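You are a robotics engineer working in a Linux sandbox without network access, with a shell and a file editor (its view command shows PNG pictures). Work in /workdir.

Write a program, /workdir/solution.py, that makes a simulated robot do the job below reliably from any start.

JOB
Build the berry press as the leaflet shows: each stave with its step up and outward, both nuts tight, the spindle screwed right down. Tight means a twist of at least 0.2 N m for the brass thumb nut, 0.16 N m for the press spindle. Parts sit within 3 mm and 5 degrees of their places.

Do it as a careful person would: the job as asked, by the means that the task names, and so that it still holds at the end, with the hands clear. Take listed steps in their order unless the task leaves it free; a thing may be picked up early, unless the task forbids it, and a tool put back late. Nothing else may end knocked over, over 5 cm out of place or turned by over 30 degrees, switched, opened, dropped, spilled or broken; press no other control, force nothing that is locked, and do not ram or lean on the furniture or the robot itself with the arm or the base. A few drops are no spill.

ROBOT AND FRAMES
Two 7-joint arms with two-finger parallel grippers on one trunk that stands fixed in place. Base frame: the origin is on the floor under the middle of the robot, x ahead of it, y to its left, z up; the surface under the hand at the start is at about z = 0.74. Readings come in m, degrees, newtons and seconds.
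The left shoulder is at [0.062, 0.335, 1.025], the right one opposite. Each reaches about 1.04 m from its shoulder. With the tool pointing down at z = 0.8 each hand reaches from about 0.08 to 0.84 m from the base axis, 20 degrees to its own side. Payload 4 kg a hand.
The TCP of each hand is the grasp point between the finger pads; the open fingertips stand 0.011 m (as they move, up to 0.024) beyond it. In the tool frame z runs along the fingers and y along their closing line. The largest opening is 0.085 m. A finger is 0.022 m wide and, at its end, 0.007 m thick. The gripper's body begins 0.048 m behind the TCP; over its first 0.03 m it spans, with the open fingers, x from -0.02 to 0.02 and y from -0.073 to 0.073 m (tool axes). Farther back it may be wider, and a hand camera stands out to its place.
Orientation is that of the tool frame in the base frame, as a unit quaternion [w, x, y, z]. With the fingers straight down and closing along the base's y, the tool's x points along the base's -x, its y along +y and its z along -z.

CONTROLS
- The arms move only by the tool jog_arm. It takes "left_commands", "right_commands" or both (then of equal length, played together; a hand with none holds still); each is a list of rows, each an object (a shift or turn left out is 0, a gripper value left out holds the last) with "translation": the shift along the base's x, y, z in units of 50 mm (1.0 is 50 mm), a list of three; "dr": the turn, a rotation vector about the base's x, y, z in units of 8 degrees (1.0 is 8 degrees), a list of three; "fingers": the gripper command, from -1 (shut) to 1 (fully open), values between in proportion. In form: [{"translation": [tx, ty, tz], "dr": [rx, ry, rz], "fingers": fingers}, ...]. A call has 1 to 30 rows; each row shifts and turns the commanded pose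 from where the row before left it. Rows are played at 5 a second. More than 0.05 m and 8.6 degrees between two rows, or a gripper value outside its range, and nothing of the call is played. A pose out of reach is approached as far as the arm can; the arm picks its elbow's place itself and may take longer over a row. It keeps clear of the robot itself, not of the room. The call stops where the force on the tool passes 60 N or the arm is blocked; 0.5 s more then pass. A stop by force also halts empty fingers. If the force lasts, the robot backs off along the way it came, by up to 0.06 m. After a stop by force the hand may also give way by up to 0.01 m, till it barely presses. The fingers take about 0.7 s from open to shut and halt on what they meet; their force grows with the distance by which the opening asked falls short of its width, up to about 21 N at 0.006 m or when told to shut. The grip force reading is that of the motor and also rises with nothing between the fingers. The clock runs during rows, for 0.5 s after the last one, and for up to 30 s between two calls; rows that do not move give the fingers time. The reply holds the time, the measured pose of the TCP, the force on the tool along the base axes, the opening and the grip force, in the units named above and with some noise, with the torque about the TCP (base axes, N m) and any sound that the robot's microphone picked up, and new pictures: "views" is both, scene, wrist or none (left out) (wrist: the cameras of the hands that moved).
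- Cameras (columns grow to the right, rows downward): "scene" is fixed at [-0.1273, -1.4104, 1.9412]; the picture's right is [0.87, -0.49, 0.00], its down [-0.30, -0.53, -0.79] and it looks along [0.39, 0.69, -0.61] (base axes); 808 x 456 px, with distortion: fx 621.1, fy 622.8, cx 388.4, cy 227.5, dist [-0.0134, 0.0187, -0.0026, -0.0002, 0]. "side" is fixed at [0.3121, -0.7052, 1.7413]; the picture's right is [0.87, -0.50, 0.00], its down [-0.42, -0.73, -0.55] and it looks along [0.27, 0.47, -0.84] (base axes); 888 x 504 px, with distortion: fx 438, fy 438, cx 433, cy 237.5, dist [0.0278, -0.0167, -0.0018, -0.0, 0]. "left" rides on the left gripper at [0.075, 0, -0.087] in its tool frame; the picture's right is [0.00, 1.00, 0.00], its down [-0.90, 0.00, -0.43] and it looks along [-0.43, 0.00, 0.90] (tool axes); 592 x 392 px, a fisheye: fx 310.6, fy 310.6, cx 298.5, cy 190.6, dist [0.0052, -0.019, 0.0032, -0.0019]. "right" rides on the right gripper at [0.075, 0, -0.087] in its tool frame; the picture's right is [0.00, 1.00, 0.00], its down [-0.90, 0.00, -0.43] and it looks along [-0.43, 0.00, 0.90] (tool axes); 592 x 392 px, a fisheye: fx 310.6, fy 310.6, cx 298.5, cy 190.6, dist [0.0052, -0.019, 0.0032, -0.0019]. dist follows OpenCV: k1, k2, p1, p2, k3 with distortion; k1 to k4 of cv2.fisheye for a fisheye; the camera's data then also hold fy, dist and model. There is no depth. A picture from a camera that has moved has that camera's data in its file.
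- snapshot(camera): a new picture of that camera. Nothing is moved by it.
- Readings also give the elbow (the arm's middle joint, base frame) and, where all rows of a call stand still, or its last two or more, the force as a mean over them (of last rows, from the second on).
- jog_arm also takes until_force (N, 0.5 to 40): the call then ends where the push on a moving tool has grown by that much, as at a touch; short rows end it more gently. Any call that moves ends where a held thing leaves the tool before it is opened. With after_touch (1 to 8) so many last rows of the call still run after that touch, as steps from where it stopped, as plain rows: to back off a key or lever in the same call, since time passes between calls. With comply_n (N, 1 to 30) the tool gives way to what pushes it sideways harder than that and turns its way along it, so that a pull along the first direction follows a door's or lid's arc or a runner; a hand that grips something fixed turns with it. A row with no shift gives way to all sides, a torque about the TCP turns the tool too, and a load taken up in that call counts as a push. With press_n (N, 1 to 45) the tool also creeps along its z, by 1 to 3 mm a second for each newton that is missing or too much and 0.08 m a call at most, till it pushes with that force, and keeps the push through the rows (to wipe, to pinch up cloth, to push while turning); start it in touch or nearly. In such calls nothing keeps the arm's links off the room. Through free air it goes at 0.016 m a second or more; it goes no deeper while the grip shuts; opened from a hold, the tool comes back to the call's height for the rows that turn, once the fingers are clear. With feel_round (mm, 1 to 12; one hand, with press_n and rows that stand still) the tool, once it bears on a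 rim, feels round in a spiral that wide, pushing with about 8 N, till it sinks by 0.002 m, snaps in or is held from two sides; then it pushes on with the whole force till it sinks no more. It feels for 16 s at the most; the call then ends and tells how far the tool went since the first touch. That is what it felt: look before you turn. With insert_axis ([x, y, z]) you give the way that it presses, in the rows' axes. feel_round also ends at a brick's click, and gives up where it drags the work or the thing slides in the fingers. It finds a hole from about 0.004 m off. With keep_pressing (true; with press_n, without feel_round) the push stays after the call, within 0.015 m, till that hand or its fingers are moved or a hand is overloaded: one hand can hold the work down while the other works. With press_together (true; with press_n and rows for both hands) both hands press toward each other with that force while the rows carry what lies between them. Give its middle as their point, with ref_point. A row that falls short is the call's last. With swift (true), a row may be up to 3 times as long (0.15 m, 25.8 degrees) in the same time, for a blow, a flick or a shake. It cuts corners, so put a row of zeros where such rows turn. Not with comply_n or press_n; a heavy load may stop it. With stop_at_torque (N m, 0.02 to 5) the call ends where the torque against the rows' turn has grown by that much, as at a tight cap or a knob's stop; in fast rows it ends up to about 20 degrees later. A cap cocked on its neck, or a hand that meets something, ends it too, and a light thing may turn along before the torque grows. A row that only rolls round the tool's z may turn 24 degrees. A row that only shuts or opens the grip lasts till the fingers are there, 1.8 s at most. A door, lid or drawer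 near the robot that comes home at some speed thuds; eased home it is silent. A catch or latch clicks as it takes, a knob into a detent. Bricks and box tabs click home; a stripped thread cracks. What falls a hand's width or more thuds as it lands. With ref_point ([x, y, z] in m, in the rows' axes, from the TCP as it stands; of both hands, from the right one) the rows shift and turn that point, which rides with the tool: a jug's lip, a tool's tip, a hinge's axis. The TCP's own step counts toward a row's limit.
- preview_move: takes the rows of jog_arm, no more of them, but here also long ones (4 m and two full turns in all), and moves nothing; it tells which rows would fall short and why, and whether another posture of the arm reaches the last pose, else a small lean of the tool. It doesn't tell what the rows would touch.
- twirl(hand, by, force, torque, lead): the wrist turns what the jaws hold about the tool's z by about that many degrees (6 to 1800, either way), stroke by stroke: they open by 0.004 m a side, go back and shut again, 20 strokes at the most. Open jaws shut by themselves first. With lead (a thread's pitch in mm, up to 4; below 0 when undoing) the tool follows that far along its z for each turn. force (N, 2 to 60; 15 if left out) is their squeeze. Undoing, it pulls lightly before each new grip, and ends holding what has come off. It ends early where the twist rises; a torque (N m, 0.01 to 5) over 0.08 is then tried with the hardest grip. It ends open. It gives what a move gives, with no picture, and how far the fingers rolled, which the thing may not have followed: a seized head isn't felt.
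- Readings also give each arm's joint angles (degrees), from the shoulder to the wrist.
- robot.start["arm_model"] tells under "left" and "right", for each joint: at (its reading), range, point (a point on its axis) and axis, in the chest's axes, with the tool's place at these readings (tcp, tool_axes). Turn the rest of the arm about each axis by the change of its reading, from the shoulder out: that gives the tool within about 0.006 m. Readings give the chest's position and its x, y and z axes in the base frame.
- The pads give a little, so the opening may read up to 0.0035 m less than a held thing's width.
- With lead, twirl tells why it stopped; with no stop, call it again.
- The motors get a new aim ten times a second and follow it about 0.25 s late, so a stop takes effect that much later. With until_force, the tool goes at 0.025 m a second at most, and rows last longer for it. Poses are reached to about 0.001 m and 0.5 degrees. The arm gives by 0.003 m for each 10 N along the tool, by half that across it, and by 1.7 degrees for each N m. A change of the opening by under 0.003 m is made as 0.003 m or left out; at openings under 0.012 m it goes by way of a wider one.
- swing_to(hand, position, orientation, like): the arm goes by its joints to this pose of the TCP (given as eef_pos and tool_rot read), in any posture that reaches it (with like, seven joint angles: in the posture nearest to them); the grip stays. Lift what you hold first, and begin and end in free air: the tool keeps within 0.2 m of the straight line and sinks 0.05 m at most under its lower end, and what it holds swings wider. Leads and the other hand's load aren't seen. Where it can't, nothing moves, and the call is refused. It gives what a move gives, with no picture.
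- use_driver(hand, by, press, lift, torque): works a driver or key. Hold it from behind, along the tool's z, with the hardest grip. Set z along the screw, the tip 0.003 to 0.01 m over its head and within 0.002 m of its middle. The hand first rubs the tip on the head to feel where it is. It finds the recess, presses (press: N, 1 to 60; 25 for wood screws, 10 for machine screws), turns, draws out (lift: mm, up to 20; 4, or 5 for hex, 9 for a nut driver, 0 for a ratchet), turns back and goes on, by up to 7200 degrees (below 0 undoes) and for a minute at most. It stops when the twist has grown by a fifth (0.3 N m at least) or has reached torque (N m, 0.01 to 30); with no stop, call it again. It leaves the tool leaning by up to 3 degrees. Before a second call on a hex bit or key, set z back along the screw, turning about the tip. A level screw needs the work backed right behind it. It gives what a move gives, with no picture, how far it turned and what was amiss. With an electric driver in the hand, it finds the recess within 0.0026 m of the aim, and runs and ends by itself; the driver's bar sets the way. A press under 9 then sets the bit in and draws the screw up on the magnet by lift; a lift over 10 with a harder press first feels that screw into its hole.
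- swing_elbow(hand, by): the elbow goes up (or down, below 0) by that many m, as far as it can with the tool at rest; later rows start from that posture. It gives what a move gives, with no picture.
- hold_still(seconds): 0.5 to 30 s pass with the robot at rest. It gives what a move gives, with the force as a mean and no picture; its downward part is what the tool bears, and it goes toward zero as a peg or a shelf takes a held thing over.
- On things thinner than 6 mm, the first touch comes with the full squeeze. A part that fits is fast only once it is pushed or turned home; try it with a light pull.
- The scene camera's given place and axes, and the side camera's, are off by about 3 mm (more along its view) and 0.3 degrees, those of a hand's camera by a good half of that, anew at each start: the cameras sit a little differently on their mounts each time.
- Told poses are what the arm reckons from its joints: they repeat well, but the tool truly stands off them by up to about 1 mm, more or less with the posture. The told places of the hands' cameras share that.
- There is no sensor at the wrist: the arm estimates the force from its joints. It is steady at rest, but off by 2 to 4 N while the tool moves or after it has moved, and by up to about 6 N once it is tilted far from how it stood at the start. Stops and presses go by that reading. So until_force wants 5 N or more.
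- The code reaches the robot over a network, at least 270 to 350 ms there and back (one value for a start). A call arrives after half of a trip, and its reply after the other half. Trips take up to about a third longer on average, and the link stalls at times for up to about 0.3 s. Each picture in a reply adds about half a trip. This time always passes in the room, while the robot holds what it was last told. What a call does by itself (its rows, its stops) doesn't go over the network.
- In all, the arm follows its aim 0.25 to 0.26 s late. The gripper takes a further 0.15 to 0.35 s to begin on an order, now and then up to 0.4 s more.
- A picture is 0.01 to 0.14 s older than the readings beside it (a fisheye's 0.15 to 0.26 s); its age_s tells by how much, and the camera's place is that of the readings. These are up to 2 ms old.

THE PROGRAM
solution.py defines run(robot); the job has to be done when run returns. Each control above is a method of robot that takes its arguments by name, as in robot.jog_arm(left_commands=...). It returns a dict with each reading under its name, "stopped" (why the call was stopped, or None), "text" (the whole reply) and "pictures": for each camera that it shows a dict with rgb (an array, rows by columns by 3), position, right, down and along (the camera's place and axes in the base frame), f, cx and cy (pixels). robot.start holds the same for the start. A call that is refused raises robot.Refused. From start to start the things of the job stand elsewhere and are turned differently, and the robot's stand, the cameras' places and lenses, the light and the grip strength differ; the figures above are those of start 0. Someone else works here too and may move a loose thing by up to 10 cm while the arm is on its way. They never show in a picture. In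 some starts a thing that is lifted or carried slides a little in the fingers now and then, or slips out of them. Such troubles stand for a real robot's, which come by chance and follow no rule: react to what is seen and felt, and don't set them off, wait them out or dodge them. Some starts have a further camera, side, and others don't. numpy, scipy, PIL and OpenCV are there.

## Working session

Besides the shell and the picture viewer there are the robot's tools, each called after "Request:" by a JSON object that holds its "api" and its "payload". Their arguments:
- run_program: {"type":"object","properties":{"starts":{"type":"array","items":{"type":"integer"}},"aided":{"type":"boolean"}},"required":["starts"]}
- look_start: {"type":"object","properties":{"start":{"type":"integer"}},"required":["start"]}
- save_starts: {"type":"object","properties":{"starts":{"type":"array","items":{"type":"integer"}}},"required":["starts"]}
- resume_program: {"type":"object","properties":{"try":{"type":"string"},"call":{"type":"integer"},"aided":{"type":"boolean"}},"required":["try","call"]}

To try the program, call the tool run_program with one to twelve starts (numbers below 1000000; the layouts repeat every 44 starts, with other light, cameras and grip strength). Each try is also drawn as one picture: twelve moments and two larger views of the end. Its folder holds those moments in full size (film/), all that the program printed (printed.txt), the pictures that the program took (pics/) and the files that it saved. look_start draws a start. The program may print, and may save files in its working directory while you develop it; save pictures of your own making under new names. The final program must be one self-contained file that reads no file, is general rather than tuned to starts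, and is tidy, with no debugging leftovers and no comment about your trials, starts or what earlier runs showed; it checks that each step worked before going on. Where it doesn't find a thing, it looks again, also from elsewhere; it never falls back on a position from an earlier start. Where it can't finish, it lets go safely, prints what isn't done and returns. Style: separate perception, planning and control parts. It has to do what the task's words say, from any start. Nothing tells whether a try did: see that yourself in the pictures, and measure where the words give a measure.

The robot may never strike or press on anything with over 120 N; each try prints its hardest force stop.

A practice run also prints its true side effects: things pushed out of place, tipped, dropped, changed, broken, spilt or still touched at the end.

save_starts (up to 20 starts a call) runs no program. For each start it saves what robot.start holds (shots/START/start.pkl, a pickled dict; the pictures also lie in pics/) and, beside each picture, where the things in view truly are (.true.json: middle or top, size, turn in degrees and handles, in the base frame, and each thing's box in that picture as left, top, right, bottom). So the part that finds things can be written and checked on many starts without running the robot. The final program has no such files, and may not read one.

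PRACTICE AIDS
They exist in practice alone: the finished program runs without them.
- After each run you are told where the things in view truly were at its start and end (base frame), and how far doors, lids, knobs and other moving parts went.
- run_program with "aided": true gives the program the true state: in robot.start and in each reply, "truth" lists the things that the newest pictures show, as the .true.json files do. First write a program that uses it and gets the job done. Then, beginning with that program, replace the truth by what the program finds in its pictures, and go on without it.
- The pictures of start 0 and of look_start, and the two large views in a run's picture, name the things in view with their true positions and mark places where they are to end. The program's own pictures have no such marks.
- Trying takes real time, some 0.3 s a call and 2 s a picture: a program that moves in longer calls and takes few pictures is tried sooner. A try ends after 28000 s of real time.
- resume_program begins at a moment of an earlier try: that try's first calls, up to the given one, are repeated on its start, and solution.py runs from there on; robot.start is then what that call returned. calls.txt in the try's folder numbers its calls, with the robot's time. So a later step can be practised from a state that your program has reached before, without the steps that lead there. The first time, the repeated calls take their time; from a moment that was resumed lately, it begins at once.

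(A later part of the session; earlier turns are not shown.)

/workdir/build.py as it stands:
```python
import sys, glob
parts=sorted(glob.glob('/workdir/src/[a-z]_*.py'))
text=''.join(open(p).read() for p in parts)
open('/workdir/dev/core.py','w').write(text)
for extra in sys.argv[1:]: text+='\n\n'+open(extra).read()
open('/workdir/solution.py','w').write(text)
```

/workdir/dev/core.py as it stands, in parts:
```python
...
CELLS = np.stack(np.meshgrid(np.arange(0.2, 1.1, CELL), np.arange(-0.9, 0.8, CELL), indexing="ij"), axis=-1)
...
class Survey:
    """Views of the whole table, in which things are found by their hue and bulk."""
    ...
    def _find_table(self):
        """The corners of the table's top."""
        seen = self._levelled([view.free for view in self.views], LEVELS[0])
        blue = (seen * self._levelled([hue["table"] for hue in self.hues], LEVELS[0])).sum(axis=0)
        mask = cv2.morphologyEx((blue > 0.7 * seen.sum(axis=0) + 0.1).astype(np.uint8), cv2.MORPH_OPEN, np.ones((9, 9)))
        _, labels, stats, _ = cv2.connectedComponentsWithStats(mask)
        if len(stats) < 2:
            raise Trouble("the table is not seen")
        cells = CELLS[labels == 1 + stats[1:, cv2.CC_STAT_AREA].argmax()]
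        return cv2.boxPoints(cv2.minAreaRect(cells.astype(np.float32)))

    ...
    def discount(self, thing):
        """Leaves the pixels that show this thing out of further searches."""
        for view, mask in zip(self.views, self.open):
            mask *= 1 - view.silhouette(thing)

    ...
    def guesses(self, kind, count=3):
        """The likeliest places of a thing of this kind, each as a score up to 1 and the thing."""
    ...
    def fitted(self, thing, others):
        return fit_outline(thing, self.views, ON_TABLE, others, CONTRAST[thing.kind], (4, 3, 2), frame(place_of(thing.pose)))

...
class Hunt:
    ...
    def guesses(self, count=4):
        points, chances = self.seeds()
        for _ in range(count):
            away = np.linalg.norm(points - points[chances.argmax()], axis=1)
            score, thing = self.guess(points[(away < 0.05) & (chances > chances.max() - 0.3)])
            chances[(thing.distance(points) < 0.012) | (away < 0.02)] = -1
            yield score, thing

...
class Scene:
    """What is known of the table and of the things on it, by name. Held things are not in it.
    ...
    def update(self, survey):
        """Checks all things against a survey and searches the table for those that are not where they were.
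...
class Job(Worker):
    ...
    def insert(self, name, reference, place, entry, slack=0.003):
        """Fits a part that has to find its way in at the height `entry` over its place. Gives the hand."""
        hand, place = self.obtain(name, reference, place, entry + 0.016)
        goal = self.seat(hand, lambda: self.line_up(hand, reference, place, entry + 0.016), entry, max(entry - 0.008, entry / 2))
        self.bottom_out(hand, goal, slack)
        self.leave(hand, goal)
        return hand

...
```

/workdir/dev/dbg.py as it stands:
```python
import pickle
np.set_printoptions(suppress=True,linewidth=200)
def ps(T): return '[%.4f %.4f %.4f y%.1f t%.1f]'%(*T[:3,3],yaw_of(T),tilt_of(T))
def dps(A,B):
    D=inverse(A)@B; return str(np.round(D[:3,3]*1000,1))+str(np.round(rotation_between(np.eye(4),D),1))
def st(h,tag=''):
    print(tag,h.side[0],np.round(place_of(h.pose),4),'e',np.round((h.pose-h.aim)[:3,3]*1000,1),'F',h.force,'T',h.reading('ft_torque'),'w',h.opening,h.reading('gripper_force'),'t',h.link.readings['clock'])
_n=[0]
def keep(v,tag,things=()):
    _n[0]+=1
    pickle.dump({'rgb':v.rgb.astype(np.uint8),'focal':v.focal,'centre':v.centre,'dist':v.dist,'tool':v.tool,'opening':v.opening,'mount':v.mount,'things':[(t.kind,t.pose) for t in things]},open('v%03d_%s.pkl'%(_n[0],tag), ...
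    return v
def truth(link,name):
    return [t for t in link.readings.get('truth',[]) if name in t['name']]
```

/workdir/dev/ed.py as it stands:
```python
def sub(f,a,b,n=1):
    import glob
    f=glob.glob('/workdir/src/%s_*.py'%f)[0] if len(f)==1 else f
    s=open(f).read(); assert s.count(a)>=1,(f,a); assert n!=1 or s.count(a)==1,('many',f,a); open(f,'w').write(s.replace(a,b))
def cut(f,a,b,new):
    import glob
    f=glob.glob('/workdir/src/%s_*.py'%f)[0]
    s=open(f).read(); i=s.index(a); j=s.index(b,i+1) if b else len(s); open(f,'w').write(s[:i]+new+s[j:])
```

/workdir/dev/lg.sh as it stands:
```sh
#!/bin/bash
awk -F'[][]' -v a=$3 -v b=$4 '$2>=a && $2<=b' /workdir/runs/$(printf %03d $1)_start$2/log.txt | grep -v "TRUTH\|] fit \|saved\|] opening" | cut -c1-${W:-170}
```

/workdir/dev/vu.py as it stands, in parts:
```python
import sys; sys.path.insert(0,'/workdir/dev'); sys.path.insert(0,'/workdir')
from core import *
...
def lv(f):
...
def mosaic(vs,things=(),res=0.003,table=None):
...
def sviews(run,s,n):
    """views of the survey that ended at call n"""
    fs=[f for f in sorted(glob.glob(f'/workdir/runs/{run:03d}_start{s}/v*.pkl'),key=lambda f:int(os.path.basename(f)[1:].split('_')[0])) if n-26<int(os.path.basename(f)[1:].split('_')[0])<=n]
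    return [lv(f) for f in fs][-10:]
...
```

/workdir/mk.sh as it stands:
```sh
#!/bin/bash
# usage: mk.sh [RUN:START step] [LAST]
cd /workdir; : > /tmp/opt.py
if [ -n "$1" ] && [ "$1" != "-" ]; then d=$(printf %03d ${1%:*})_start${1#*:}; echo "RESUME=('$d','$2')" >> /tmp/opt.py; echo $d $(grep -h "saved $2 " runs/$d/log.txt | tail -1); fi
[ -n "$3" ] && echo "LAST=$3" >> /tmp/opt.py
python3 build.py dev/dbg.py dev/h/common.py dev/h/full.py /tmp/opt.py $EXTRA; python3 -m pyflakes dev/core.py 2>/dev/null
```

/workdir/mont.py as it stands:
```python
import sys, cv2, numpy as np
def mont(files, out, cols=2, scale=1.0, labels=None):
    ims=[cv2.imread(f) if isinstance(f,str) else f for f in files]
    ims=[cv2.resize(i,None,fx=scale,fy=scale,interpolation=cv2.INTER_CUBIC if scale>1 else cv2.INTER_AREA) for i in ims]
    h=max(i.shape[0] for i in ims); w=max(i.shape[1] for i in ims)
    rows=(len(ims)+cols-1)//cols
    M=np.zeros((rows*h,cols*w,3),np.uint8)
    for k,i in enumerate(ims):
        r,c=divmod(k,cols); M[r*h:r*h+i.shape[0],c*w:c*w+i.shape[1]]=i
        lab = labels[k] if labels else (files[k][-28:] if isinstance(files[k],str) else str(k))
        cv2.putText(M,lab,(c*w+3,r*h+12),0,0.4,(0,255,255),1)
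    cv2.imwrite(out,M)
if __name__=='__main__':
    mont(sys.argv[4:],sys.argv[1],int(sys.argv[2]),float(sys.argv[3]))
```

```bash
cd /workdir; dev/lg.sh 64 11 0 60 | cut -c1-400 | head -40; cat > /tmp/e1.py <<'E'
from vu import *
vs=sviews(64,11,28)
print([os.path.basename(v.name) for v in vs])
S=Survey(vs); sc=Scene(); sc.update(S)
print({n:ps(t.pose) for n,t in sc.things.items() if 'stave' not in n})
for k in ('rack',):
    S=Survey(vs)
    for n in ('base','leaflet'): S.discount(sc[n])
    for score,g in S.guesses(k): 
        f=S.fitted(g,[sc['base']]); print(score,ps(g.pose),f.support,f.count)
cv2.imwrite('v/a.png',mosaic(vs,sc.things.values(),0.002,sc.table))
E
cd dev; PYTHONPATH=$PYTHONPATH:. python3 /tmp/e1.py
```

```text
[0] == step 0 finding the parts
[28] survey base[0.6666 -0.0677 0.7400 y-92.1 t0.0] leaflet[0.8532 -0.0175 0.7400 y1.6 t0.0] pan[0.6434 0.1844 0.7400 y-84.7 t0.0] beam[0.5046 -0.0478 0.7400 y90.1 t0.0] 
[28] TROUBLE not seen: stave 1, stave 2, stave 3, stave 4, stave 5, stave 6, stave 7, stave 8, stave 9, stave 10, spindle, nut 1, nut 2 < run persist persist go find_part
[29] touch [0. 0. 0.] False went 0.0 [0.2402 0.5001 1.0800 y45.0 t179.7] [-0.6  1.5 -1.6]
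[30] touch [0. 0. 0.] False went 0.0 [0.3601 -0.1495 1.0698 y0.1 t150.0] [-1.1 -2.1 -0.3]
[55] survey rack[0.6837 -0.3763 0.7400 y-149.5 t0.0] block[0.5250 -0.4229 0.7400 y0.5 t0.0] spindle[0.5046 -0.5755 0.7460 y59.3 t86.7] nut 1[0.5304 -0.2242 0.7400 y0.0 t0
[55] == step 0 finding the parts
['v007_l.pkl', 'v009_l.pkl', 'v011_l.pkl', 'v013_l.pkl', 'v015_l.pkl', 'v020_r.pkl', 'v022_r.pkl', 'v024_r.pkl', 'v026_r.pkl', 'v028_r.pkl']
{'base': '[0.6666 -0.0677 0.7400 y-92.1 t0.0]', 'leaflet': '[0.8532 -0.0175 0.7400 y1.6 t0.0]', 'pan': '[0.6434 0.1844 0.7400 y-84.7 t0.0]', 'beam': '[0.5046 -0.0478 0.7400 y90.1 t0.0]', 'hoop': '[0.8701 0.4015 0.7400 y0.2 t0.0]', 'stamp': '[0.4669 0.1444 0.7400 y1.2 t0.0]', 'post 1': '[0.5529 0.4115 0.7400 y-3.4 t0.0]', 'post 2': '[0.4540 -0.0265 0.7400 y0.0 t0.0]'}
0.31193065643310547 [0.4610 0.0720 0.7400 y166.0 t0.0] 0.097538742023701 1097
0.3009432256221771 [0.4580 0.1140 0.7400 y178.0 t0.0] 0.06820276497695853 1085
0.2955071032047272 [0.4580 0.1410 0.7400 y178.0 t0.0] 0.06412639405204461 1076
```

View /workdir/v/a.png

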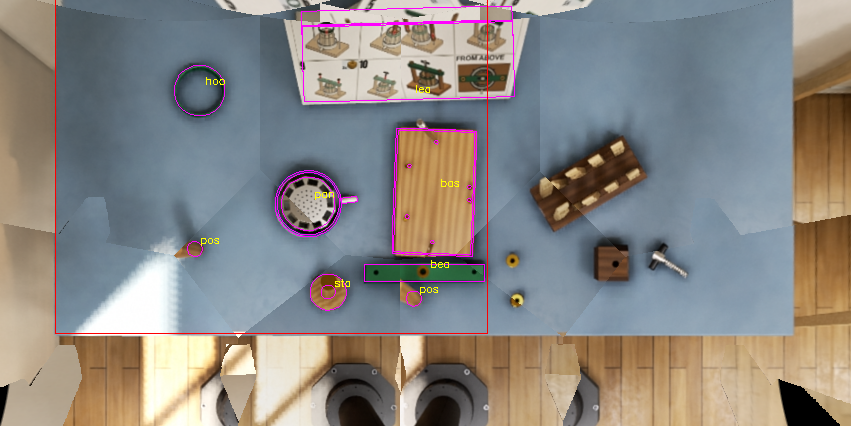

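```bash
cd /workdir; cat > /tmp/ed1.py <<'E'
import sys; sys.path.insert(0,'/workdir/dev')
from ed import *
sub('d','''        cells = CELLS[labels == 1 + stats[1:, cv2.CC_STAT_AREA].argmax()]
''','''        areas = stats[1:, cv2.CC_STAT_AREA]
        cells = CELLS[np.isin(labels, 1 + np.flatnonzero(areas > 0.15 * areas.max()))]
''')
E
python3 /tmp/ed1.py; python3 build.py; cat > /tmp/e1.py <<'E'
from vu import *
import re
for d in sorted(glob.glob('runs/06[134]_start*')):
    run=int(d[5:8]); s=int(d.split('start')[1])
    fs=sorted(glob.glob(d+'/v*.pkl'),key=lambda f:int(os.path.basename(f)[1:].split('_')[0]))[:10]
    S=Survey([lv(f) for f in fs])
    print(run,s,np.round(S.table.min(axis=0),3),np.round(S.table.max(axis=0),3))
E
cd dev; PYTHONPATH=$PYTHONPATH:. python3 /tmp/e1.py
```

```text
61 1 [ 0.284 -0.738] [1.025 0.741]
61 13 [ 0.332 -0.792] [1.07 0.69]
61 16 [ 0.281 -0.789] [1.025 0.695]
61 21 [ 0.281 -0.84 ] [1.026 0.645]
61 23 [ 0.229 -0.699] [0.98  0.801]
61 24 [ 0.332 -0.894] [1.073 0.597]
61 25 [ 0.383 -0.882] [1.1   0.591]
61 26 [ 0.383 -0.741] [1.1   0.738]
61 28 [ 0.284 -0.687] [1.022 0.78 ]
61 29 [ 0.329 -0.792] [1.076 0.694]
61 31 [ 0.287 -0.693] [1.025 0.789]
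61 5 [ 0.284 -0.69 ] [1.022 0.783]
63 1 [ 0.284 -0.738] [1.025 0.741]
63 13 [ 0.335 -0.792] [1.07 0.69]
63 16 [ 0.281 -0.789] [1.025 0.695]
63 18 [ 0.329 -0.749] [1.08  0.747]
63 21 [ 0.281 -0.84 ] [1.026 0.645]
63 22 [ 0.431 -0.897] [1.1   0.591]
63 24 [ 0.332 -0.894] [1.073 0.597]
63 25 [ 0.383 -0.882] [1.1   0.591]
63 26 [ 0.383 -0.741] [1.1   0.741]
63 27 [ 0.383 -0.843] [1.1   0.642]
63 29 [ 0.328 -0.793] [1.077 0.695]
63 30 [ 0.383 -0.843] [1.1   0.639]
64 0 [ 0.38  -0.843] [1.1   0.636]
64 11 [ 0.383 -0.792] [1.1  0.69]
64 28 [ 0.287 -0.69 ] [1.022 0.78 ]
```

```bash
cd /workdir; cat src/f_control.py; sed -n 1,140p src/e_planning.py
```

```text
# =====================================================================================
# Control
# =====================================================================================

ROW_SHIFT, ROW_TURN, MAX_ROWS = 0.05, 8.0, 30
BRISK, STEADY, SLOW, CREEP = 0.04, 0.02, 0.006, 0.002


def quaternion(pose):
    x, y, z, w = Rotation.from_matrix(pose[:3, :3]).as_quat()
    return [float(w), float(x), float(y), float(z)]


def rows_along(start, poses):
    """Rows through the poses and the pose where they end. The robot reads three decimals,
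    so each row makes up for the rounding of the one before."""
    rows, now = [], start
    for pose in poses:
        shift = np.round((pose[:3, 3] - now[:3, 3]) / ROW_SHIFT, 3)
        turn = np.round(rotation_between(now, pose) / ROW_TURN, 3)
        rows.append({"translation": shift.tolist(), "dr": turn.tolist()})
        now = frame(now[:3, 3] + shift * ROW_SHIFT) @ turned(turn * ROW_TURN) @ frame(-now[:3, 3]) @ now
    return rows, now


def finger_row(opening):
    return {"fingers": float(np.clip(2 * opening / MAX_OPENING - 1, -1, 1))}


class Link:
    """The robot and its latest readings."""

    def __init__(self, robot):
        self.robot, self.readings = robot, robot.start

    def call(self, control, **arguments):
        try:
            reply = getattr(self.robot, control)(**arguments)
        except self.robot.Refused as refusal:
            raise Trouble(f"{control} was refused: {refusal}") from None
        if "left_eef_pos" in reply:
            self.readings = reply
        return reply


class Hand:
    """One arm with its gripper and camera.

    `aim` is the pose that it was last told; `load` is the thing that it holds, in the tool frame.
    """

    def __init__(self, link, side):
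        self.link, self.side = link, side
        self.aim = self.pose
        self.mount = np.eye(4)
        self.load, self.load_name, self.grip = None, None, None

    def reading(self, name):
        return self.link.readings[f"{self.side}_{name}"]

    @property
    def pose(self):
        w, x, y, z = self.reading("tool_rot")
        pose = frame(self.reading("eef_pos"))
        pose[:3, :3] = Rotation.from_quat([x, y, z, w]).as_matrix()
        return pose

    @property
    def opening(self):
        return self.reading("grip_width")

    @property
    def force(self):
        return np.array(self.reading("wrist_force"))

    @property
    def body(self):
        """The gripper with its load, in the tool frame."""
        return joined(gripper(np.eye(4), self.opening), *([self.load] if self.load else []))

    @property
    def carried(self):
        """The load where it is in the room."""
        return self.load.at(self.pose @ self.load.pose)

    def pose_for(self, goal):
        """The tool's pose that brings the load to this goal."""
        return goal @ inverse(self.load.pose)

    def spans(self, width):
        """Whether the shut fingers have something of this width between them."""
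        return max(0.0012, width - 0.004) < self.opening < width + 0.003

    @property
    def empty(self):
        """Whether the shut fingers have met each other."""
        return self.opening < 0.0012

    def play(self, rows, **options):
        return self.link.call("jog_arm", **{f"{self.side}_commands": rows}, **options)

    def follow(self, poses, **options):
        """Goes through the poses, one row each. Gives the reason if the arm stopped early."""
        for first in range(0, len(poses), MAX_ROWS):
            rows, end = rows_along(self.aim, poses[first:first + MAX_ROWS])
            reply = self.play(rows, **options)
            self.aim = self.pose if reply["stopped"] or "press_n" in options else end
            if reply["stopped"]:
                return reply["stopped"]
        return None

    def go(self, *targets, pace=BRISK, **options):
        """Moves in straight lines from target to target."""
        poses, start = [], self.aim
        for target in targets:
            poses += line_between(self.side, start, target, pace)
            start = target
        return self.follow(poses, **options)

    def move(self, *targets, pace=BRISK):
        """Moves through free air, and makes sure that the hand arrives."""
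        for _ in range(2):
            start = self.aim
            stopped = self.go(*targets, pace=pace)
            if stopped:
                raise Trouble(f"the {self.side} hand {stopped}")
            miss = place_of(self.pose) - place_of(self.aim)
            if np.linalg.norm(miss) < 0.0035 and np.linalg.norm(rotation_between(self.pose, self.aim)) < 2:
                self.aim = shifted(self.aim, miss * 0.5 * (gap(start, self.aim) > 0.1))
                return
            self.aim, targets = self.pose, targets[-1:]
        raise Trouble(f"the {self.side} hand falls short of its aim")

    def settle(self, target, point=(0, 0, 0), tolerance=0.0004, span=0.0):
        """Trims the aim till a point in the tool frame, and all within a level `span` of it,
        is at the place that it has at `target`."""
        for _ in range(4):
            here = apply(self.pose, point)
            miss, turn = here - apply(target, point), rotation_between(target, self.pose)[2] * (span > 0)
            if np.linalg.norm(miss * (1, 1, 0.4)) + span * abs(math.radians(turn)) < tolerance:
                return
            self.go(frame(here - miss * (0.9, 0.9, 0.6), -0.9 * turn) @ frame(-here) @ self.aim)

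    def touch(self, way, force=6.0, pace=CREEP):
        """Shifts the hand by `way` or till it meets something. True if it did.
        The felt force can jump as the arm sets off, so a stop right there is tried once more."""
        start, origin, along = self.aim, self.pose, unit(np.asarray(way, float))
        for _ in range(2):
            stopped = self.go(shifted(start, way), pace=pace, until_force=force)
            if stopped and "row's line" in stopped:
                self.aim = shifted(start, along * (along @ (place_of(self.pose) - place_of(start))))
            if not stopped or gap(origin, self.pose) > 0.001:
                break
        return bool(stopped)

    def swing(self, target):
        """Takes the arm to the target in a posture with the elbow up and the wrist unwound."""
        self.link.call("swing_to", hand=self.side, position=place_of(target).tolist(),
                       orientation=quaternion(target), like=easy_joints(self.side, target))
        self.aim = target

    def roll(self, by, pace, pitch=0.0, **options):
        """Rolls the tool clockwise, following a thread of this pitch. Gives the reason if it stopped early."""
        angles = np.linspace(0, by, math.ceil(abs(by) / pace) + 1)[1:]
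        return self.follow([self.aim @ frame((0, 0, pitch * angle / 360), angle) for angle in angles], **options)

    def twirl(self, by, pitch, torque):
        """Screws a nut on, stroke by stroke, and unwinds the open hand. True if the twist has risen to the torque."""
        reply = self.link.call("twirl", hand=self.side, by=float(by), lead=1000 * pitch, torque=torque)
        self.aim = self.pose
        self.roll(self.reading("joint angles")[6] * (-1 if self.side == "left" else 1), 20)
        return "torque" in (reply["stopped"] or "")

    def twist(self):
        """The torque about the vertical that the tool feels at rest."""
        return self.rest(4)[f"{self.side}_ft_torque"][2]

    def rest(self, rows=2, **options):
        return self.play([{}] * rows, **options)

    def set_opening(self, opening):
        self.play([finger_row(opening)])

    def look(self):
        reply = self.rest(views="wrist")
        return View(reply["pictures"][self.side], place_of(self.pose), self.opening, self.mount)


# =====================================================================================
# Planning
# =====================================================================================

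SHOULDER = {"left": np.array([0.06, 0.33, 1.025]), "right": np.array([0.06, -0.33, 1.025])}
UPPER_ARM, FOREARM, WRIST_TO_TCP = 0.4208, 0.3143, 0.3095
POINTING_DOWN = np.diag([1.0, -1.0, -1.0, 1.0])


def tool_pose(position, yaw, lean=(0, 0, 0)):
    """The tool pointing down with its camera toward `yaw`, then leant by a level rotation vector."""
    return frame(position) @ turned(lean) @ frame(yaw=yaw) @ POINTING_DOWN


def leaning(toward, angle):
    """The lean that makes the fingers point toward this bearing."""
    return angle * heading(toward - 90)


def lean_and_yaw(pose):
    axis = np.cross(-UP, pose[:3, 2])
    lean = unit(axis) * math.degrees(math.atan2(np.linalg.norm(axis), -pose[2, 2]))
    return lean, yaw_of(turned(-lean) @ pose)


def wrist_of(pose):
    return pose[:3, 3] - WRIST_TO_TCP * pose[:3, 2]


def azimuth(side, position):
    return bearing(position - SHOULDER[side])


def unwound_yaw(side, pose):
    """The tool's yaw, counted so that turning between two such values never meets the wrist's end."""
    middle = azimuth(side, wrist_of(pose))
    return middle + wrap(lean_and_yaw(pose)[1] - middle)


def line_between(side, start, end, pace):
    """Poses along a straight move, each within one row's limits of the one before."""
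    lean_a, lean_b = lean_and_yaw(start)[0], lean_and_yaw(end)[0]
    yaw_a, yaw_b = unwound_yaw(side, start), unwound_yaw(side, end)
    if abs(wrap(yaw_b - yaw_a)) < 15:
        yaw_b = yaw_a + wrap(yaw_b - yaw_a)
    turn = abs(yaw_b - yaw_a) + np.linalg.norm(lean_b - lean_a)
    way = end[:3, 3] - start[:3, 3]
    count = max(1, math.ceil(np.linalg.norm(way) / pace - 1e-6), math.ceil(turn / 8.0))
    return [tool_pose(start[:3, 3] + t * way, yaw_a + t * (yaw_b - yaw_a), lean_a + t * (lean_b - lean_a))
            for t in np.arange(1, count + 1) / count]


def easy_joints(side, pose):
    """Joint angles for this pose with the elbow straight up, near enough to choose a posture by."""
    span = wrist_of(pose) - SHOULDER[side]
    length = min(np.linalg.norm(span), UPPER_ARM + FOREARM - 1e-6)
    rise = math.degrees(math.atan2(span[2], math.hypot(span[0], span[1])))
    at_shoulder = math.acos(np.clip((UPPER_ARM ** 2 + length ** 2 - FOREARM ** 2) / (2 * UPPER_ARM * length), -1, 1))
    at_elbow = math.acos(np.clip((UPPER_ARM ** 2 + FOREARM ** 2 - length ** 2) / (2 * UPPER_ARM * FOREARM), -1, 1))
    shoulder, elbow = 90 - rise - math.degrees(at_shoulder), 180 - math.degrees(at_elbow)
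    rest = inverse(frame(yaw=bearing(span)) @ turned((0, shoulder + elbow, 0))) @ pose @ frame(yaw=180)
    bend = math.degrees(math.acos(np.clip(rest[2, 2], -1, 1)))
    roll = bearing(rest[:3, 2])
    if abs(roll) > 110:
        roll, bend = wrap(roll + 180), -bend
    twist = yaw_of(inverse(frame(yaw=roll) @ turned((0, bend, 0))) @ rest)
    sign = 1 if side == "left" else -1
    return [-sign * bearing(span), shoulder, 0.0, elbow, sign * roll, bend, sign * twist]


def strain(side, pose):
    """0 for an easy pose, growing toward the arm's limits; 1 or more where it is out of reach."""
    joints = easy_joints(side, pose)
    length = np.linalg.norm(wrist_of(pose) - SHOULDER[side])
    return max(0.0, (length - 0.66) / 0.062, (joints[3] - 130) / 14, (abs(joints[5]) - 98) / 15,
               (20 - joints[5]) / 15, (abs(joints[6]) - 120) / 45, (joints[0] - 48) / 18, (-joints[0] - 70) / 50)


def effort(side, pose):
    """How little the arm likes this pose; infinite out of reach or with the tool nearly level."""
    load = strain(side, pose) if pose[2, 2] < -0.3 else 1
    if load >= 1:
        return math.inf
    turn = wrap(lean_and_yaw(pose)[1] - azimuth(side, wrist_of(pose)))
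    return load ** 2 + 0.3 * (turn / 180) ** 2 + 0.3 * ((180 - tilt_of(pose)) / 45) ** 2


def clearance(body, pose, points):
    """The least distance of a body, given in the frame of the tool at `pose`, from the points and the table."""
    local = apply(inverse(pose), points)
    local = local[(np.abs(local[:, :2]).max(axis=1) < 0.16) & (local[:, 2] < 0.16)]
    room = body.at(pose @ body.pose).surface(0.03)[:, 2].min() - TABLE_Z
    return min(room, body.distance(local).min()) if len(local) else room


def within_reach(side, pose):
    inward = -0.01 * heading(azimuth(side, wrist_of(pose)))
    for _ in range(30):
        if np.linalg.norm(wrist_of(pose) - SHOULDER[side]) < 0.718:
            break
        pose = shifted(pose, inward)
    return pose


def eased(side, pose):
    """A pose at this height that the arm reaches; if need be, the fingers swing outward for it."""
    lean, yaw = lean_and_yaw(pose)
    outward = leaning(azimuth(side, place_of(pose)), 15)
    poses = [within_reach(side, tool_pose(place_of(pose), yaw, lean + share * (outward - lean))) for share in (0, 0.3, 0.6, 1)]
    return next((pose for pose in poses if strain(side, pose) < 1), poses[0])


CRUISE, SKIM = POST_HEIGHT + 0.015, 0.055


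def at_height(body, pose, height):
    """The pose, raised or lowered till the body's lowest point is this high over the table."""
    return raised(pose, TABLE_Z + height - body.at(pose @ body.pose).surface(0.03)[:, 2].min())


def route(side, start, end, body, points, cruise=CRUISE, margin=0.02):
    """Corners of a way from start to end that keeps the body off the points: up, across and down.
    A long way passes over all loose things, since they may have been moved."""
    def passable(a, b, room):
        return all(strain(side, pose) < 1.1 and clearance(body, pose, points) >= room
                   for pose in line_between(side, a, b, 0.015))

    def corner(pose, height):
        return eased(side, raised(pose, max(0.0, height - pose[2, 3])))

    lowest = min(start[2, 3], end[2, 3])
    cruising = max(lowest, *(at_height(body, pose, cruise)[2, 3] * (gap(start, end) > 0.15) for pose in (start, end)))
    if cruising == lowest and clearance(body, start, points) >= margin and passable(start, end, margin):
        return [end]
    near_start, near_end = (min(0.004, clearance(body, pose, points) - 0.001) for pose in (start, end))
    for room, first in ((margin, cruising), (0.4 * margin, lowest)):
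        for height in np.arange(first, 1.16, 0.02):
            a, b = corner(start, height), corner(end, height)
```

```bash
cd /workdir; sed -n 140,520p src/e_planning.py
```

```text
            a, b = corner(start, height), corner(end, height)
            if (clearance(body, a, points) >= room and clearance(body, b, points) >= room and passable(a, b, room)
                    and passable(start, a, near_start) and passable(b, end, near_end)):
                return [a, b, end]
    raise NoWay("there is no free way for the hand")


def low_route(side, stops, body, points):
    """A way along these stops that keeps low wherever the table is bare."""
    stations = [at_height(body, pose, SKIM) for a, b in zip(stops, stops[1:]) for pose in (a, *line_between(side, a, b, 0.02))]
    corners = [stops[0]]
    for free, run in itertools.groupby(stations, lambda pose: strain(side, pose) < 1 and clearance(body, pose, points) > 0.03):
        run = list(run)
        if free and gap(run[0], run[-1]) > 0.07:
            corners += route(side, corners[-1], run[0], body, points, 0) + run[2:-1:2] + run[-1:]
    return corners[1:] + route(side, corners[-1], stops[-1], body, points, 0)


def load_route(side, start, end, body, points):
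    """A way for a load. It keeps low, so that a fall does little harm, and goes round what would take it far up."""
    detours = sorted((shifted(end, offset) for offset in ring(0.18, 0, 12)), key=lambda pose: gap(start, pose))
    ways = []
    for stops in ([start, end], *([start, detour, end] for detour in detours)):
        with contextlib.suppress(NoWay):
            way = low_route(side, stops, body, points)
            ways.append((max(pose[2, 3] for pose in way) + 0.002 * len(ways), way))
            if ways[-1][0] < max(start[2, 3], end[2, 3]) + 0.11:
                break
    if not ways:
        raise NoWay("there is no free way for the load")
    return min(ways, key=lambda pair: pair[0])[1]


LOOKOUTS = ((0.36, 0.5, 30), (0.68, 0.44, 25), (0.68, 0.12, 25), (0.52, 0.28, 25), (0.36, 0.15, 30))


def lookouts(side, attempt):
    """Poses from which a hand sees its half of the table; they differ from attempt to attempt."""
    sign = 1 if side == "left" else -1
    back, aside, yaw = ((0, 0, 0), (0.04, 0.08, 25), (0.02, -0.07, -25))[attempt % 3]
    return [tool_pose((x - back * (x > 0.4), sign * (y + aside), 1.07), sign * yaw, leaning(0, lean)) for x, y, lean in LOOKOUTS]


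def viewpoint(point, yaw, lean, distance):
    """The tool pose whose camera has the point in sight at this distance, clear of the fingers."""
    return tool_pose(point, yaw, lean) @ frame((0.225 * distance - 0.075, 0, 0.087 - 0.974 * distance))


def choose_viewpoint(side, point, turn, distance, body, points):
    """A viewpoint with the camera turned by `turn` from the far side of the point."""
    toward = azimuth(side, point)
    poses = [(viewpoint(point, toward + turn, leaning(toward, lean), distance + more), more)
             for lean in (0, 12, 24, 36) for more in (0, 0.03, 0.06, 0.1)]
    for cost, pose in sorted(((effort(side, pose) + 4 * more, pose) for pose, more in poses), key=lambda pair: pair[0]):
        if math.isfinite(cost) and clearance(body, pose, points) > 0.021:
            return pose
    raise NoWay(f"the {side} hand has no room to look")


def choose_side_view(side, point, across, body, points, things):
    """A viewpoint with a low, free sight of the point, as square as may be to the bearing `across`; or None."""
    options = []
    for aside, lean, turn, distance in itertools.product(range(-75, 76, 25), (35, 45, 55), (0, -60, 60, -90, 90), (0.2, 0.25)):
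        toward = azimuth(side, point) + aside
        pose = viewpoint(point, toward + turn, leaning(toward, lean), distance)
        sight = unit(point - place_of(pose @ CAMERA))
        options.append((effort(side, pose) + 2 * sight[2] ** 2 + (sight @ heading(across)) ** 2 + 2 * distance, pose))
    for cost, pose in sorted(options, key=lambda option: option[0]):
        eye = place_of(pose @ CAMERA)
        if (math.isfinite(cost) and clearance(body, pose, points) > 0.04
                and all(thing.entries(eye, (point - eye)[None]).min() > 0.97 for thing in things)):
            return pose
    return None


class Grip:
    """A tool pose in a part's frame. The tool's axis runs through `centre`, leant about the closing
    line, and the fingertips end `beyond` it, or up to `give` less where something is in their way.
    The fingers come `play` wider than the part is there."""

    def __init__(self, centre, beyond, yaw, lean, width, play, give=0.001):
        self.pose = backed(tool_pose(centre, yaw, leaning(yaw, lean)), fingertip(width) - beyond)
        self.width, self.opening, self.loose, self.give = width, width + play, width + min(play, 0.009), give

    def purchase(self, surface):
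        """How far the fingertips reach past the first of these points of the part that both pads bear on."""
        x, y, z = apply(inverse(self.pose), surface).T
        return min((fingertip(self.width) - z[(np.abs(x) < 0.0105) & (np.abs(y - side * self.width / 2) < 0.0005)]).max(initial=0)
                   for side in (-1, 1))

    def drawn_back(self, by):
        grip = copy.copy(self)
        grip.pose, grip.give = backed(self.pose, by), self.give - by
        return grip

    def off_table(self, pose):
        """This grip of a part at `pose`, drawn back till the fingertips clear the table."""
        tool, side = pose @ self.pose, self.opening / 2 + 0.0075
        tips = apply(tool, [(x, y, fingertip(self.width)) for x in (-0.011, 0.011) for y in (-side, side)])
        return self.drawn_back(max(0.0, TABLE_Z + TIP_HEIGHT - tips[:, 2].min()) / max(-tool[2, 2], 0.01))


TIP_HEIGHT = 0.0025
ALL_ROUND = range(0, 360, 30)
LEANS = range(-180, 180, 15)
HOOP_MIDDLE = HOOP_RADIUS - HOOP_WALL / 2


def pan_grips():
    """Grips across the pan's plate. A finger is wider than a slot, so it leans and only its corner dips in."""
    depth, grips = 0.0075, []
    for yaw, lean in itertools.product(range(18, 360, 36), (30, -30, 40, -40)):
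        angle = math.radians(lean)
        ahead = math.copysign(0.011, lean) * math.cos(angle) - depth / math.tan(2 * angle)
        tips = ahead * heading(yaw) + (PAN_PLATE - depth + 0.011 * abs(math.sin(angle))) * UP
        grips.append(Grip(tips, 0, yaw, lean, 0.075, 0.006))
    return grips


def fitting_grips(kind):
    """Grips with which a part can be put into its place."""
    if kind == "pan":
        return pan_grips()
    if kind == "stave":
        return [Grip((TAB_MIDDLE, 0, STAVE_STEP + 0.003), 0, yaw, 0, 0.007, 0.012) for yaw in (-90, 90)]
    if kind == "hoop":
        return [Grip(HOOP_MIDDLE * heading(a) + 0.009 * UP, 0, a + turn, 0, HOOP_WALL, 0.012)
                for a in ALL_ROUND for turn in (-90, 90)]
    if kind == "stamp":
        return [Grip((0, 0, STAMP_HEIGHT - 0.008), 0.01, yaw, 0, 0.028, 0.014) for yaw in ALL_ROUND]
    if kind == "post":
        return [Grip((0, 0, POST_HEIGHT - 0.025), 0.01, yaw, lean, 0.03, 0.016) for yaw in ALL_ROUND for lean in (0, 20)]
    if kind == "beam":
        return [Grip(TIP_HEIGHT * UP, 0, yaw, 0, 0.034, 0.016, 0.004) for yaw in (0, 180)]
    if kind == "nut":
        return [Grip(TIP_HEIGHT * UP, 0, yaw, 0, 0.026, 0.014, 0.002) for yaw in ALL_ROUND]
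    return [Grip((0, 0, 0.036), 0.006, yaw, sign * lean, 0.012, 0.012, 0.0125)
            for yaw, sign in ((0, 1), (180, -1)) for lean in (45, 52, 60, 70)]


def holds(kind):
    """Where the fingers can hold a part: each a frame with y along their closing line,
    how far they reach beyond its origin, and the width."""
    if kind == "stave":
        return [(frame(z * UP, yaw), 0.006, width) for z in (0.065, 0.045, 0.02)
                for yaw, width in ((0, 0.02), (180, 0.02), (90, 0.012), (-90, 0.012))]
    if kind == "hoop":
        return [(frame(HOOP_MIDDLE * heading(a) + 0.011 * UP, a + turn), 0.0085, HOOP_WALL) for a in ALL_ROUND for turn in (-90, 90)]
    if kind == "stamp":
        return [(frame(z * UP, yaw), 0.01, 0.028) for z in (0.065, 0.04) for yaw in ALL_ROUND]
    if kind == "post":
        return [(frame(z * UP, yaw), 0.01, 0.03) for z in (0.09, 0.062, 0.03) for yaw in ALL_ROUND]
    if kind == "beam":
        return [(frame((x, 0, BEAM_HEIGHT / 2), yaw) @ turned((roll, 0, 0)), 0.0085, width)
                for x in (0, -0.025, 0.025) for yaw in (0, 180) for roll, width in ((0, 0.034), (90, BEAM_HEIGHT))]
    if kind == "nut":
        return [(frame(0.01 * UP, yaw), 0.0075, 0.026) for yaw in ALL_ROUND]
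    return [(frame(z * UP, yaw), 0.006, width) for yaw in (0, 180)
            for z, width in ((0.046, 0.012), (0.035, 0.012), (0.022, 0.012), (0.01, 0.012), (BAR_Z, BAR_LENGTH))]


@functools.lru_cache(maxsize=None)
def moving_grips(kind):
    """Grips with which a part can be set down elsewhere. Leaning ones reach farther, and they can turn it over."""
    if kind == "pan":
        return pan_grips()
    part, grips = Thing(kind, np.eye(4)), []
    coarse, fine = part.surface(0.005), part.surface(0.0015)
    asides = (0, -0.005, 0.005, -0.009, 0.009) if kind == "nut" else (0,)
    for (hold, beyond, width), lean, aside, play in itertools.product(holds(kind), LEANS, asides, (0.014, 0.007)):
        grip = Grip((0, 0, 0), beyond, 0, lean, width, play)
        grip.pose = hold @ grip.pose @ frame((aside, 0, 0))
        grip.give = min(0.0125, grip.purchase(fine) - 0.004)
        if grip.give >= 0 and gripper(grip.pose, grip.opening).distance(coarse).min() > 0.002:
            grips.append(grip)
    return grips


def has_room(pose, opening, points, room=0.003):
    """Whether the hand can stand at this pose and come to it along its axis."""
    hand = gripper(np.eye(4), opening)
    return all(clearance(hand, backed(pose, by), points) >= (room if by else 0.5 * room) for by in (0, 0.02, 0.05))


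def choose_goal(side, grip, goals, rise, points, extras=0.0, turn=0.0):
    """The index of the easiest goal for a part in this grip, and its cost. The part comes down
    by `rise` and is then turned by `turn` about its axis."""
    costs = np.array([max(effort(side, pose @ grip.pose) for pose in (raised(goal, rise), goal, goal @ frame(yaw=turn)))
                      for goal in goals])
    costs += extras
    for index in np.argsort(costs):
        pose = goals[index] @ grip.pose
        if math.isfinite(costs[index]) and all(has_room(raised(pose, by), grip.loose, points) for by in (0, 0.04, 0.09)):
            return index, costs[index]
    return None, math.inf


def choose_grip(thing, grips, points, follow_up, tried):
    """The hand and grip that take the thing most easily. `follow_up(side, grip)` is the cost of what comes after.
    A grip costs more for each like one that has been `tried`, given as a side and a tool pose."""
    options = []
    for side, full in itertools.product(SHOULDER, grips):
        grip = full.off_table(thing.pose)
        if grip.give >= 0:
            pose = thing.pose @ grip.pose
            like = sum(hand == side and gap(pose, other) < 0.012 and np.linalg.norm(rotation_between(pose, other)) < 12
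                       for hand, other in tried)
            options.append((max(effort(side, pose), effort(side, raised(pose, 0.03))) + 20 * (full.give - grip.give)
                            + 20 * max(0.0, 0.012 - grip.opening + grip.width) + 0.5 * like
                            + 0.7 * (strain(side, within_reach(side, raised(pose, 0.2))) > 1.05), side, grip))
    best, weighed = (math.inf, None, None), 0
    for cost, side, deepest in sorted(options, key=lambda option: option[0]):
        if cost >= best[0] or weighed >= 24:
            break
        for back in np.arange(0, deepest.give + 1e-6, 0.003):
            grip = deepest.drawn_back(back)
            pose = thing.pose @ grip.pose
            if has_room(pose, grip.opening, points):
                cramped = max(0.0, 0.012 - gripper(pose, grip.opening).distance(points).min()) / 0.03
                total = cost + 20 * back + cramped + follow_up(side, grip)
                weighed += math.isfinite(total)
                if total < best[0]:
                    best = (total, side, grip)
                break
    return best[1:]


def handy_rests(kind):
    """How a part is best set down: the usual way, else halfway there, else upside down. Each is a list of like poses."""
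    return [REST_POSES[kind][:1], *(turns_of(rest, kind) for rest in REST_POSES[kind][1:] if tilt_of(rest) > 60)]


def free_spots(side, thing, rests, points, table, count=4):
    """Handy poses on the bare table for a thing in one of these rests, and what each costs.
    A part on its side lies across the arm's way, so that the hand can lean toward either end of it."""
    places = CELLS[::7, ::7].reshape(-1, 2)
    reach = np.linalg.norm(places - SHOULDER[side][:2], axis=1)
    places, reach = (values[(reach > 0.3) & (reach < 0.62)] for values in (places, reach))
    tree, yaws, costs = cKDTree(points[:, :2]), np.array(ALL_ROUND), []
    roomy = 0.07 if rests[0] is REST_POSES[thing.kind][0] else 0.15
    for yaw in yaws:
        footprint = places[:, None] + np.unique(thing.at(frame(yaw=yaw) @ rests[0]).surface(0.02)[:, :2].round(3), axis=0)
        room = tree.query(footprint, distance_upper_bound=roomy)[0].min(axis=1)
        cost = (10 * np.maximum(0, roomy - room) + 3 * np.maximum(0, reach - 0.52)
                + 0.7 * np.linalg.norm(places - thing.pose[:2, 3], axis=1))
        away = np.degrees(np.arctan2(*(places - SHOULDER[side][:2]).T[::-1]))
        askew = np.abs(np.abs(wrap(yaw - away)) - 90) * (45 < tilt_of(rests[0]) < 135)
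        costs.append(np.where((room > 0.02) & (inset(table, footprint).min(axis=1) > 0.025) & (askew < 35), cost, np.inf))
    costs, spots, extras = np.array(costs), [], []
    for _ in range(count):
        index = costs.min(axis=0).argmin()
        for (yaw, cost), rest in itertools.product(zip(yaws, costs[:, index]), rests):
            if math.isfinite(cost):
                spots.append(frame((*places[index], TABLE_Z), yaw) @ rest)
                extras.append(cost)
        costs[:, np.linalg.norm(places - places[index], axis=1) < 0.07] = np.inf
    return spots, np.array(extras)


def plan_move(thing, points, kept_clear, table, tried):
    """Hand, grip and goal for setting a part down in a handier place, upright if that can be done; or None."""
    for rests in handy_rests(thing.kind):
        spots = {side: free_spots(side, thing, rests, np.vstack([points, kept_clear]), table) for side in SHOULDER}

        def placing(side, grip):
            return choose_goal(side, grip, spots[side][0], 0.04, points, spots[side][1])

        grips = [max((grip.off_table(raised(rest, TABLE_Z)) for rest in rests), key=lambda grip: grip.give)
                 for grip in moving_grips(thing.kind)]
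        side, grip = choose_grip(thing, grips, points, lambda s, g: placing(s, g)[1], tried)
        if side is not None:
            return side, grip, spots[side][0][placing(side, grip)[0]]
    return None


def plan_drag(thing, points, table):
    """A hand, a pose with its shut fingers on top of a part, and a shift that gives the part more room."""
    surface, tree = thing.surface(0.005), cKDTree(points)
    over = surface[:, 2] - 0.2 * np.linalg.norm((surface - middle_of(thing))[:, :2], axis=1)
    tops = []
    for point in surface[np.argsort(-over)]:
        if len(tops) < 5 and all(np.linalg.norm((point - top)[:2]) > 0.015 for top in tops):
            tops.append(point)
    options = []
    for shift in (*ring(0.035, 0, 12), *ring(0.07, 0, 12)):
        start, *way, end = (tree.query(surface + share * shift)[0].min() for share in np.linspace(0, 1, 6))
        if inset(table, surface + shift).min() > 0.04:
            worth = 30 * min(end, 0.04) - 200 * max(0.0, start - min(way))
            options += [(0.1 * rank - worth, top, shift) for rank, top in enumerate(tops)]
    for _, top, shift in sorted(options, key=lambda option: option[0]):
        hands = [(side, backed(tool_pose(top, yaw, leaning(azimuth(side, top), lean)), fingertip(0) + 0.003))
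                 for side, yaw, lean in itertools.product(SHOULDER, ALL_ROUND, (0, 20))]
        for side, pose in sorted(hands, key=lambda hand: effort(*hand)):
            if (math.isfinite(effort(side, pose) + effort(side, shifted(pose, shift)))
                    and all(has_room(shifted(pose, share * shift), 0, points) for share in (0, 0.5, 1))):
                return side, pose, shift
    raise Trouble(f"no hand can get at the {thing.kind}")


def plan_put_away(side, load, grip, points, table):
    """A goal on the table for a part that is in the hand."""
    thing = load.at(frame(SHOULDER[side] + (0.42, 0, 0)))
    for rests in handy_rests(load.kind):
        spots, costs = free_spots(side, thing, rests, points, table)
        index = choose_goal(side, grip, spots, 0.04, points, costs)[0]
        if index is not None:
            return spots[index]
    raise Trouble(f"there is no room to put the {load.kind} down")


CARRY_HEIGHT = 0.045


def in_the_way(scene, site):
    """The things that the base would meet on its way to a site, or that would stand too close to it there."""
    base = scene["base"]
    board = Thing("base", base.pose, [Box((-0.08, 0.08), (-0.125, 0.125), (-0.1, 0.3))])
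    names = []
    for name, thing in scene.things.items():
        if name == "base" or name in scene.fitted or gap(thing.pose, site) > 0.6:
            continue
        points = thing.surface(0.02)
        tall = points[:, 2].max() > TABLE_Z + CARRY_HEIGHT - 0.012
        start = board.distance(points).min()
        passing = min(board.at(blend(base.pose, site, share)).distance(points).min() for share in (0.1, 0.2, 0.35, 0.5, 0.7, 0.85))
        if board.at(site).distance(points).min() < (0.035 if tall else 0.025) or (tall and passing < min(0.015, start - 0.002)):
            names.append(name)
    return names


def choose_site(scene):
    """Where the base is to stand so that both hands can work on it, and what has to make way for that."""
    base, options = scene["base"], []
    corners = [(x, y, 0) for x in (-0.08, 0.08) for y in (-0.125, 0.125)]
    sites = [frame((x, y, TABLE_Z), yaw_of(base.pose) + turn) for x in np.arange(0.42, 0.58, 0.01)
             for y in np.arange(-0.1, 0.101, 0.02) for turn in (0, -15, 15, -30, 30, -50, 50, -70, 70)]
    for site in [base.pose, *sites]:
        stretch = max(gap(site @ rod, frame(shoulder)) for rod in RODS for shoulder in SHOULDER.values())
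        if stretch < 0.665 and inset(scene.table, apply(site, corners)).min() > 0.008:
            turn = abs(wrap(yaw_of(site) - yaw_of(base.pose)))
            options.append(((max(0.0, stretch - 0.595) / 0.035) ** 2 + 2 * gap(site, base.pose) + (turn / 60) ** 2
                            + 0.3 * (site is not base.pose), site))
    best = (math.inf, None, None)
    for cost, site in sorted(options, key=lambda option: option[0]):
        if cost >= best[0]:
            break
        names = [] if site is base.pose else in_the_way(scene, site)
        total = cost + sum({"pan": 1.0, "block": math.inf, "rack": math.inf, "leaflet": math.inf}.get(name, 0.3) for name in names)
        if total < best[0]:
            best = (total, site, names)
    if best[1] is None:
        raise Trouble("there is no place for the base within reach")
    return best[1:]


def plan_carry(base, site, points):
    """For each hand, a grip on one of the base's rods that serves all the way to the site."""
    stations = [base.pose, raised(base.pose, CARRY_HEIGHT), raised(blend(base.pose, site, 0.5), CARRY_HEIGHT),
                raised(site, CARRY_HEIGHT)]

    def choices(side, rod):
        grips = [Grip(apply(rod, (0, 0, ROD_TOP - 0.02)), 0.025, yaw, lean, 0.008, 0.024)
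                 for yaw in ALL_ROUND for lean in (0, 15, -15, 30, -30)]
        costs = [max(effort(side, pose @ grip.pose) for pose in stations) for grip in grips]
        return [(costs[k], grips[k]) for k in np.argsort(costs)[:16] if math.isfinite(costs[k])
                and all(has_room(pose @ grips[k].pose, grips[k].opening, points, 0.012) for pose in (base.pose, site))]

    def crossing(left, right):
        return max(0.0, *((pose @ (right - left))[1, 3] for pose in stations))

    pairs = [(a[0] + b[0] + 4 * crossing(*rods), a[1], b[1]) for rods in (RODS, RODS[::-1])
             for a, b in itertools.product(choices("left", rods[0]), choices("right", rods[1]))]
    for _, left, right in sorted(pairs, key=lambda pair: pair[0]):
        if all(gripper(backed(left.pose, by), left.opening).distance(
                gripper(backed(right.pose, by), right.opening).surface(0.015)).min() > 0.05 for by in (0, 0.06)):
            return {"left": left, "right": right}
    raise Trouble("the hands cannot carry the base")
```

```bash
cd /workdir; ./mk.sh; cat dev/rep.sh; cat dev/dbg.py; cat dev/h/common.py
```

```text
#!/bin/bash
for d in /workdir/runs/$(printf %03d $1)_start${2:-*}; do echo "#### $(basename $d) $(grep saved $d/log.txt | tail -1)"; grep -E "TROUBLE|STOP|SOUND|MISSING \['|Error" $d/log.txt | grep -v "twirl the twist\|torque grew" | sed 's/< .*persist//; s/; the commanded pose is now the measured one//' | cut -c1-${W:-150} | head -${N:-25}; done
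import pickle
np.set_printoptions(suppress=True,linewidth=200)
def ps(T): return '[%.4f %.4f %.4f y%.1f t%.1f]'%(*T[:3,3],yaw_of(T),tilt_of(T))
def dps(A,B):
    D=inverse(A)@B; return str(np.round(D[:3,3]*1000,1))+str(np.round(rotation_between(np.eye(4),D),1))
def st(h,tag=''):
    print(tag,h.side[0],np.round(place_of(h.pose),4),'e',np.round((h.pose-h.aim)[:3,3]*1000,1),'F',h.force,'T',h.reading('ft_torque'),'w',h.opening,h.reading('gripper_force'),'t',h.link.readings['clock'])
_n=[0]
def keep(v,tag,things=()):
    _n[0]+=1
    pickle.dump({'rgb':v.rgb.astype(np.uint8),'focal':v.focal,'centre':v.centre,'dist':v.dist,'tool':v.tool,'opening':v.opening,'mount':v.mount,'things':[(t.kind,t.pose) for t in things]},open('v%03d_%s.pkl'%(_n[0],tag),'wb'))
    return v
def truth(link,name):
    return [t for t in link.readings.get('truth',[]) if name in t['name']]
import time,os
def tb(link,*names):
    r=link.call('snapshot',camera='scene')
    print([(t['centre'],t['yaw'],t['tilt']) for t in r.get('truth',[]) if any(n in t['name'] for n in names)])
def view_pose(point,yaw,h,back=0.03):
    return tool_pose(np.array([point[0],point[1],h])-back*heading(yaw),yaw)
CALLS=[0]; JOB=[None]; LOG=open('log.txt','w'); T0=time.time()
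def log(*a): print('[%d]'%CALLS[0],*a,file=LOG,flush=True)
def say(*a): print('[%d]'%CALLS[0],*a); log(*a)
_call=Link.call
def call(self,control,**k):
    CALLS[0]+=1
    r=_call(self,control,**k)
    if r.get('stopped') and 'as much as was asked' not in r['stopped']: log('STOP',control,r['stopped'])
    if r.get('sound') or 'sound' in r['text'] or 'heard' in r['text']: log('SOUND',[l for l in r['text'].split('\n') if 'sound' in l or 'heard' in l])
    return r
Link.call=call
_look=Hand.look
def look(self):
    v=_look(self); j=JOB[0]; _n[0]=CALLS[0]-1
    keep(v,self.side[0],(j.scene.others()+[h.carried if h is not self else h.load.at(v.tool@h.load.pose) for h in j.hands.values() if h.load]) if j else [])
    return v
Hand.look=look
_fit=fit_pose
def fit_pose(thing,views,*a,**k):
    f=_fit(thing,views,*a,**k); log('fit',thing.kind,dps(thing.pose,f.pose),'%.2f'%f.support,f.count); return f
_touch=Hand.touch
def touch(self,way,*a,**k):
    z=self.pose[2,3]; r=_touch(self,way,*a,**k); log('touch',np.round(np.array(way)*1000,1),r,'went %.1f'%(1000*(self.pose[2,3]-z)),ps(self.carried.pose) if self.load else ps(self.pose),self.force); return r
Hand.touch=touch
def save(job,tag):
    d=dict(calls=CALLS[0],things={n:(t.kind,t.pose) for n,t in job.scene.things.items()},
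           hands={s:dict(aim=h.aim,mount=h.mount,load=h.load and (h.load.kind,h.load.pose),name=h.load_name,grip=h.grip and h.grip.__dict__) for s,h in job.hands.items()},
           scene={k:v for k,v in job.scene.__dict__.items() if k!='things'},
           job={k:v for k,v in job.__dict__.items() if k not in('link','hands','scene')})
    pickle.dump(d,open('s_%s.pkl'%tag,'wb')); log('saved',tag,'clock',job.link.readings['clock'],'real %.0f'%(time.time()-T0))
def restore(job,run,tag):
    import glob
    d=pickle.load(open('/workdir/runs/%s/s_%s.pkl'%(run,tag),'rb')); CALLS[0]=d['calls']; JOB[0]=job
    job.scene.things={n:Thing(k,p) for n,(k,p) in d['things'].items()}; job.scene.__dict__.update(d['scene']); job.__dict__.update(d['job'])
    for s,e in d['hands'].items():
        h=job.hands[s]; h.aim,h.mount,h.load_name=e['aim'],e['mount'],e['name']; h.load=e['load'] and Thing(*e['load'])
        if e['grip']: h.grip=Grip.__new__(Grip); h.grip.__dict__.update(e['grip'])
def held_fit(job,hand,free=(0.002,0.002,0.002,3,3,3),z=0.012):
    v=hand.look()
    t=hand.load.at(v.tool@hand.load.pose)
    f=fit_outline(t,[v],free,job.scene.others(),CONTRAST.get(t.kind),(8,4,3,2),v.tool@frame((0,0,z)))
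    return v,f
def txt(r): say(r['text'][:r['text'].find('clock')] if 'clock' in r['text'] else r['text'], r.get('stopped'))
def brief(r): return {k:v for k,v in r.items() if k not in('text','pictures','truth') and not k.startswith(('left','right','chest'))}
def nutz(hand,base,y,guess):
    v=hand.look()
    n=Thing('nut',base.pose@frame((0,y,ROD_TOP+guess)),[Tube(0.0128,(0.001,0.0135),'brass')])
    f=fit_outline(n,[v],(0.0003,0.0003,0.006,0,0,0),(),None,(8,5,3,2)); z=f.pose[2,3]-TABLE_Z-ROD_TOP; say('nut z %.1f %.2f'%(z*1000,f.support)); return z
def spfit(job,hands,guess,free=(0.001,0.001,0.005,2,2,8)):
    vs=[h.look() for h in hands]
    f=fit_outline(Thing('spindle',guess),vs,free,job.scene.others('spindle'),None,(10,6,4,3,2)); say('spindle',ps(f.pose),'%.2f'%f.support); return f.pose
```

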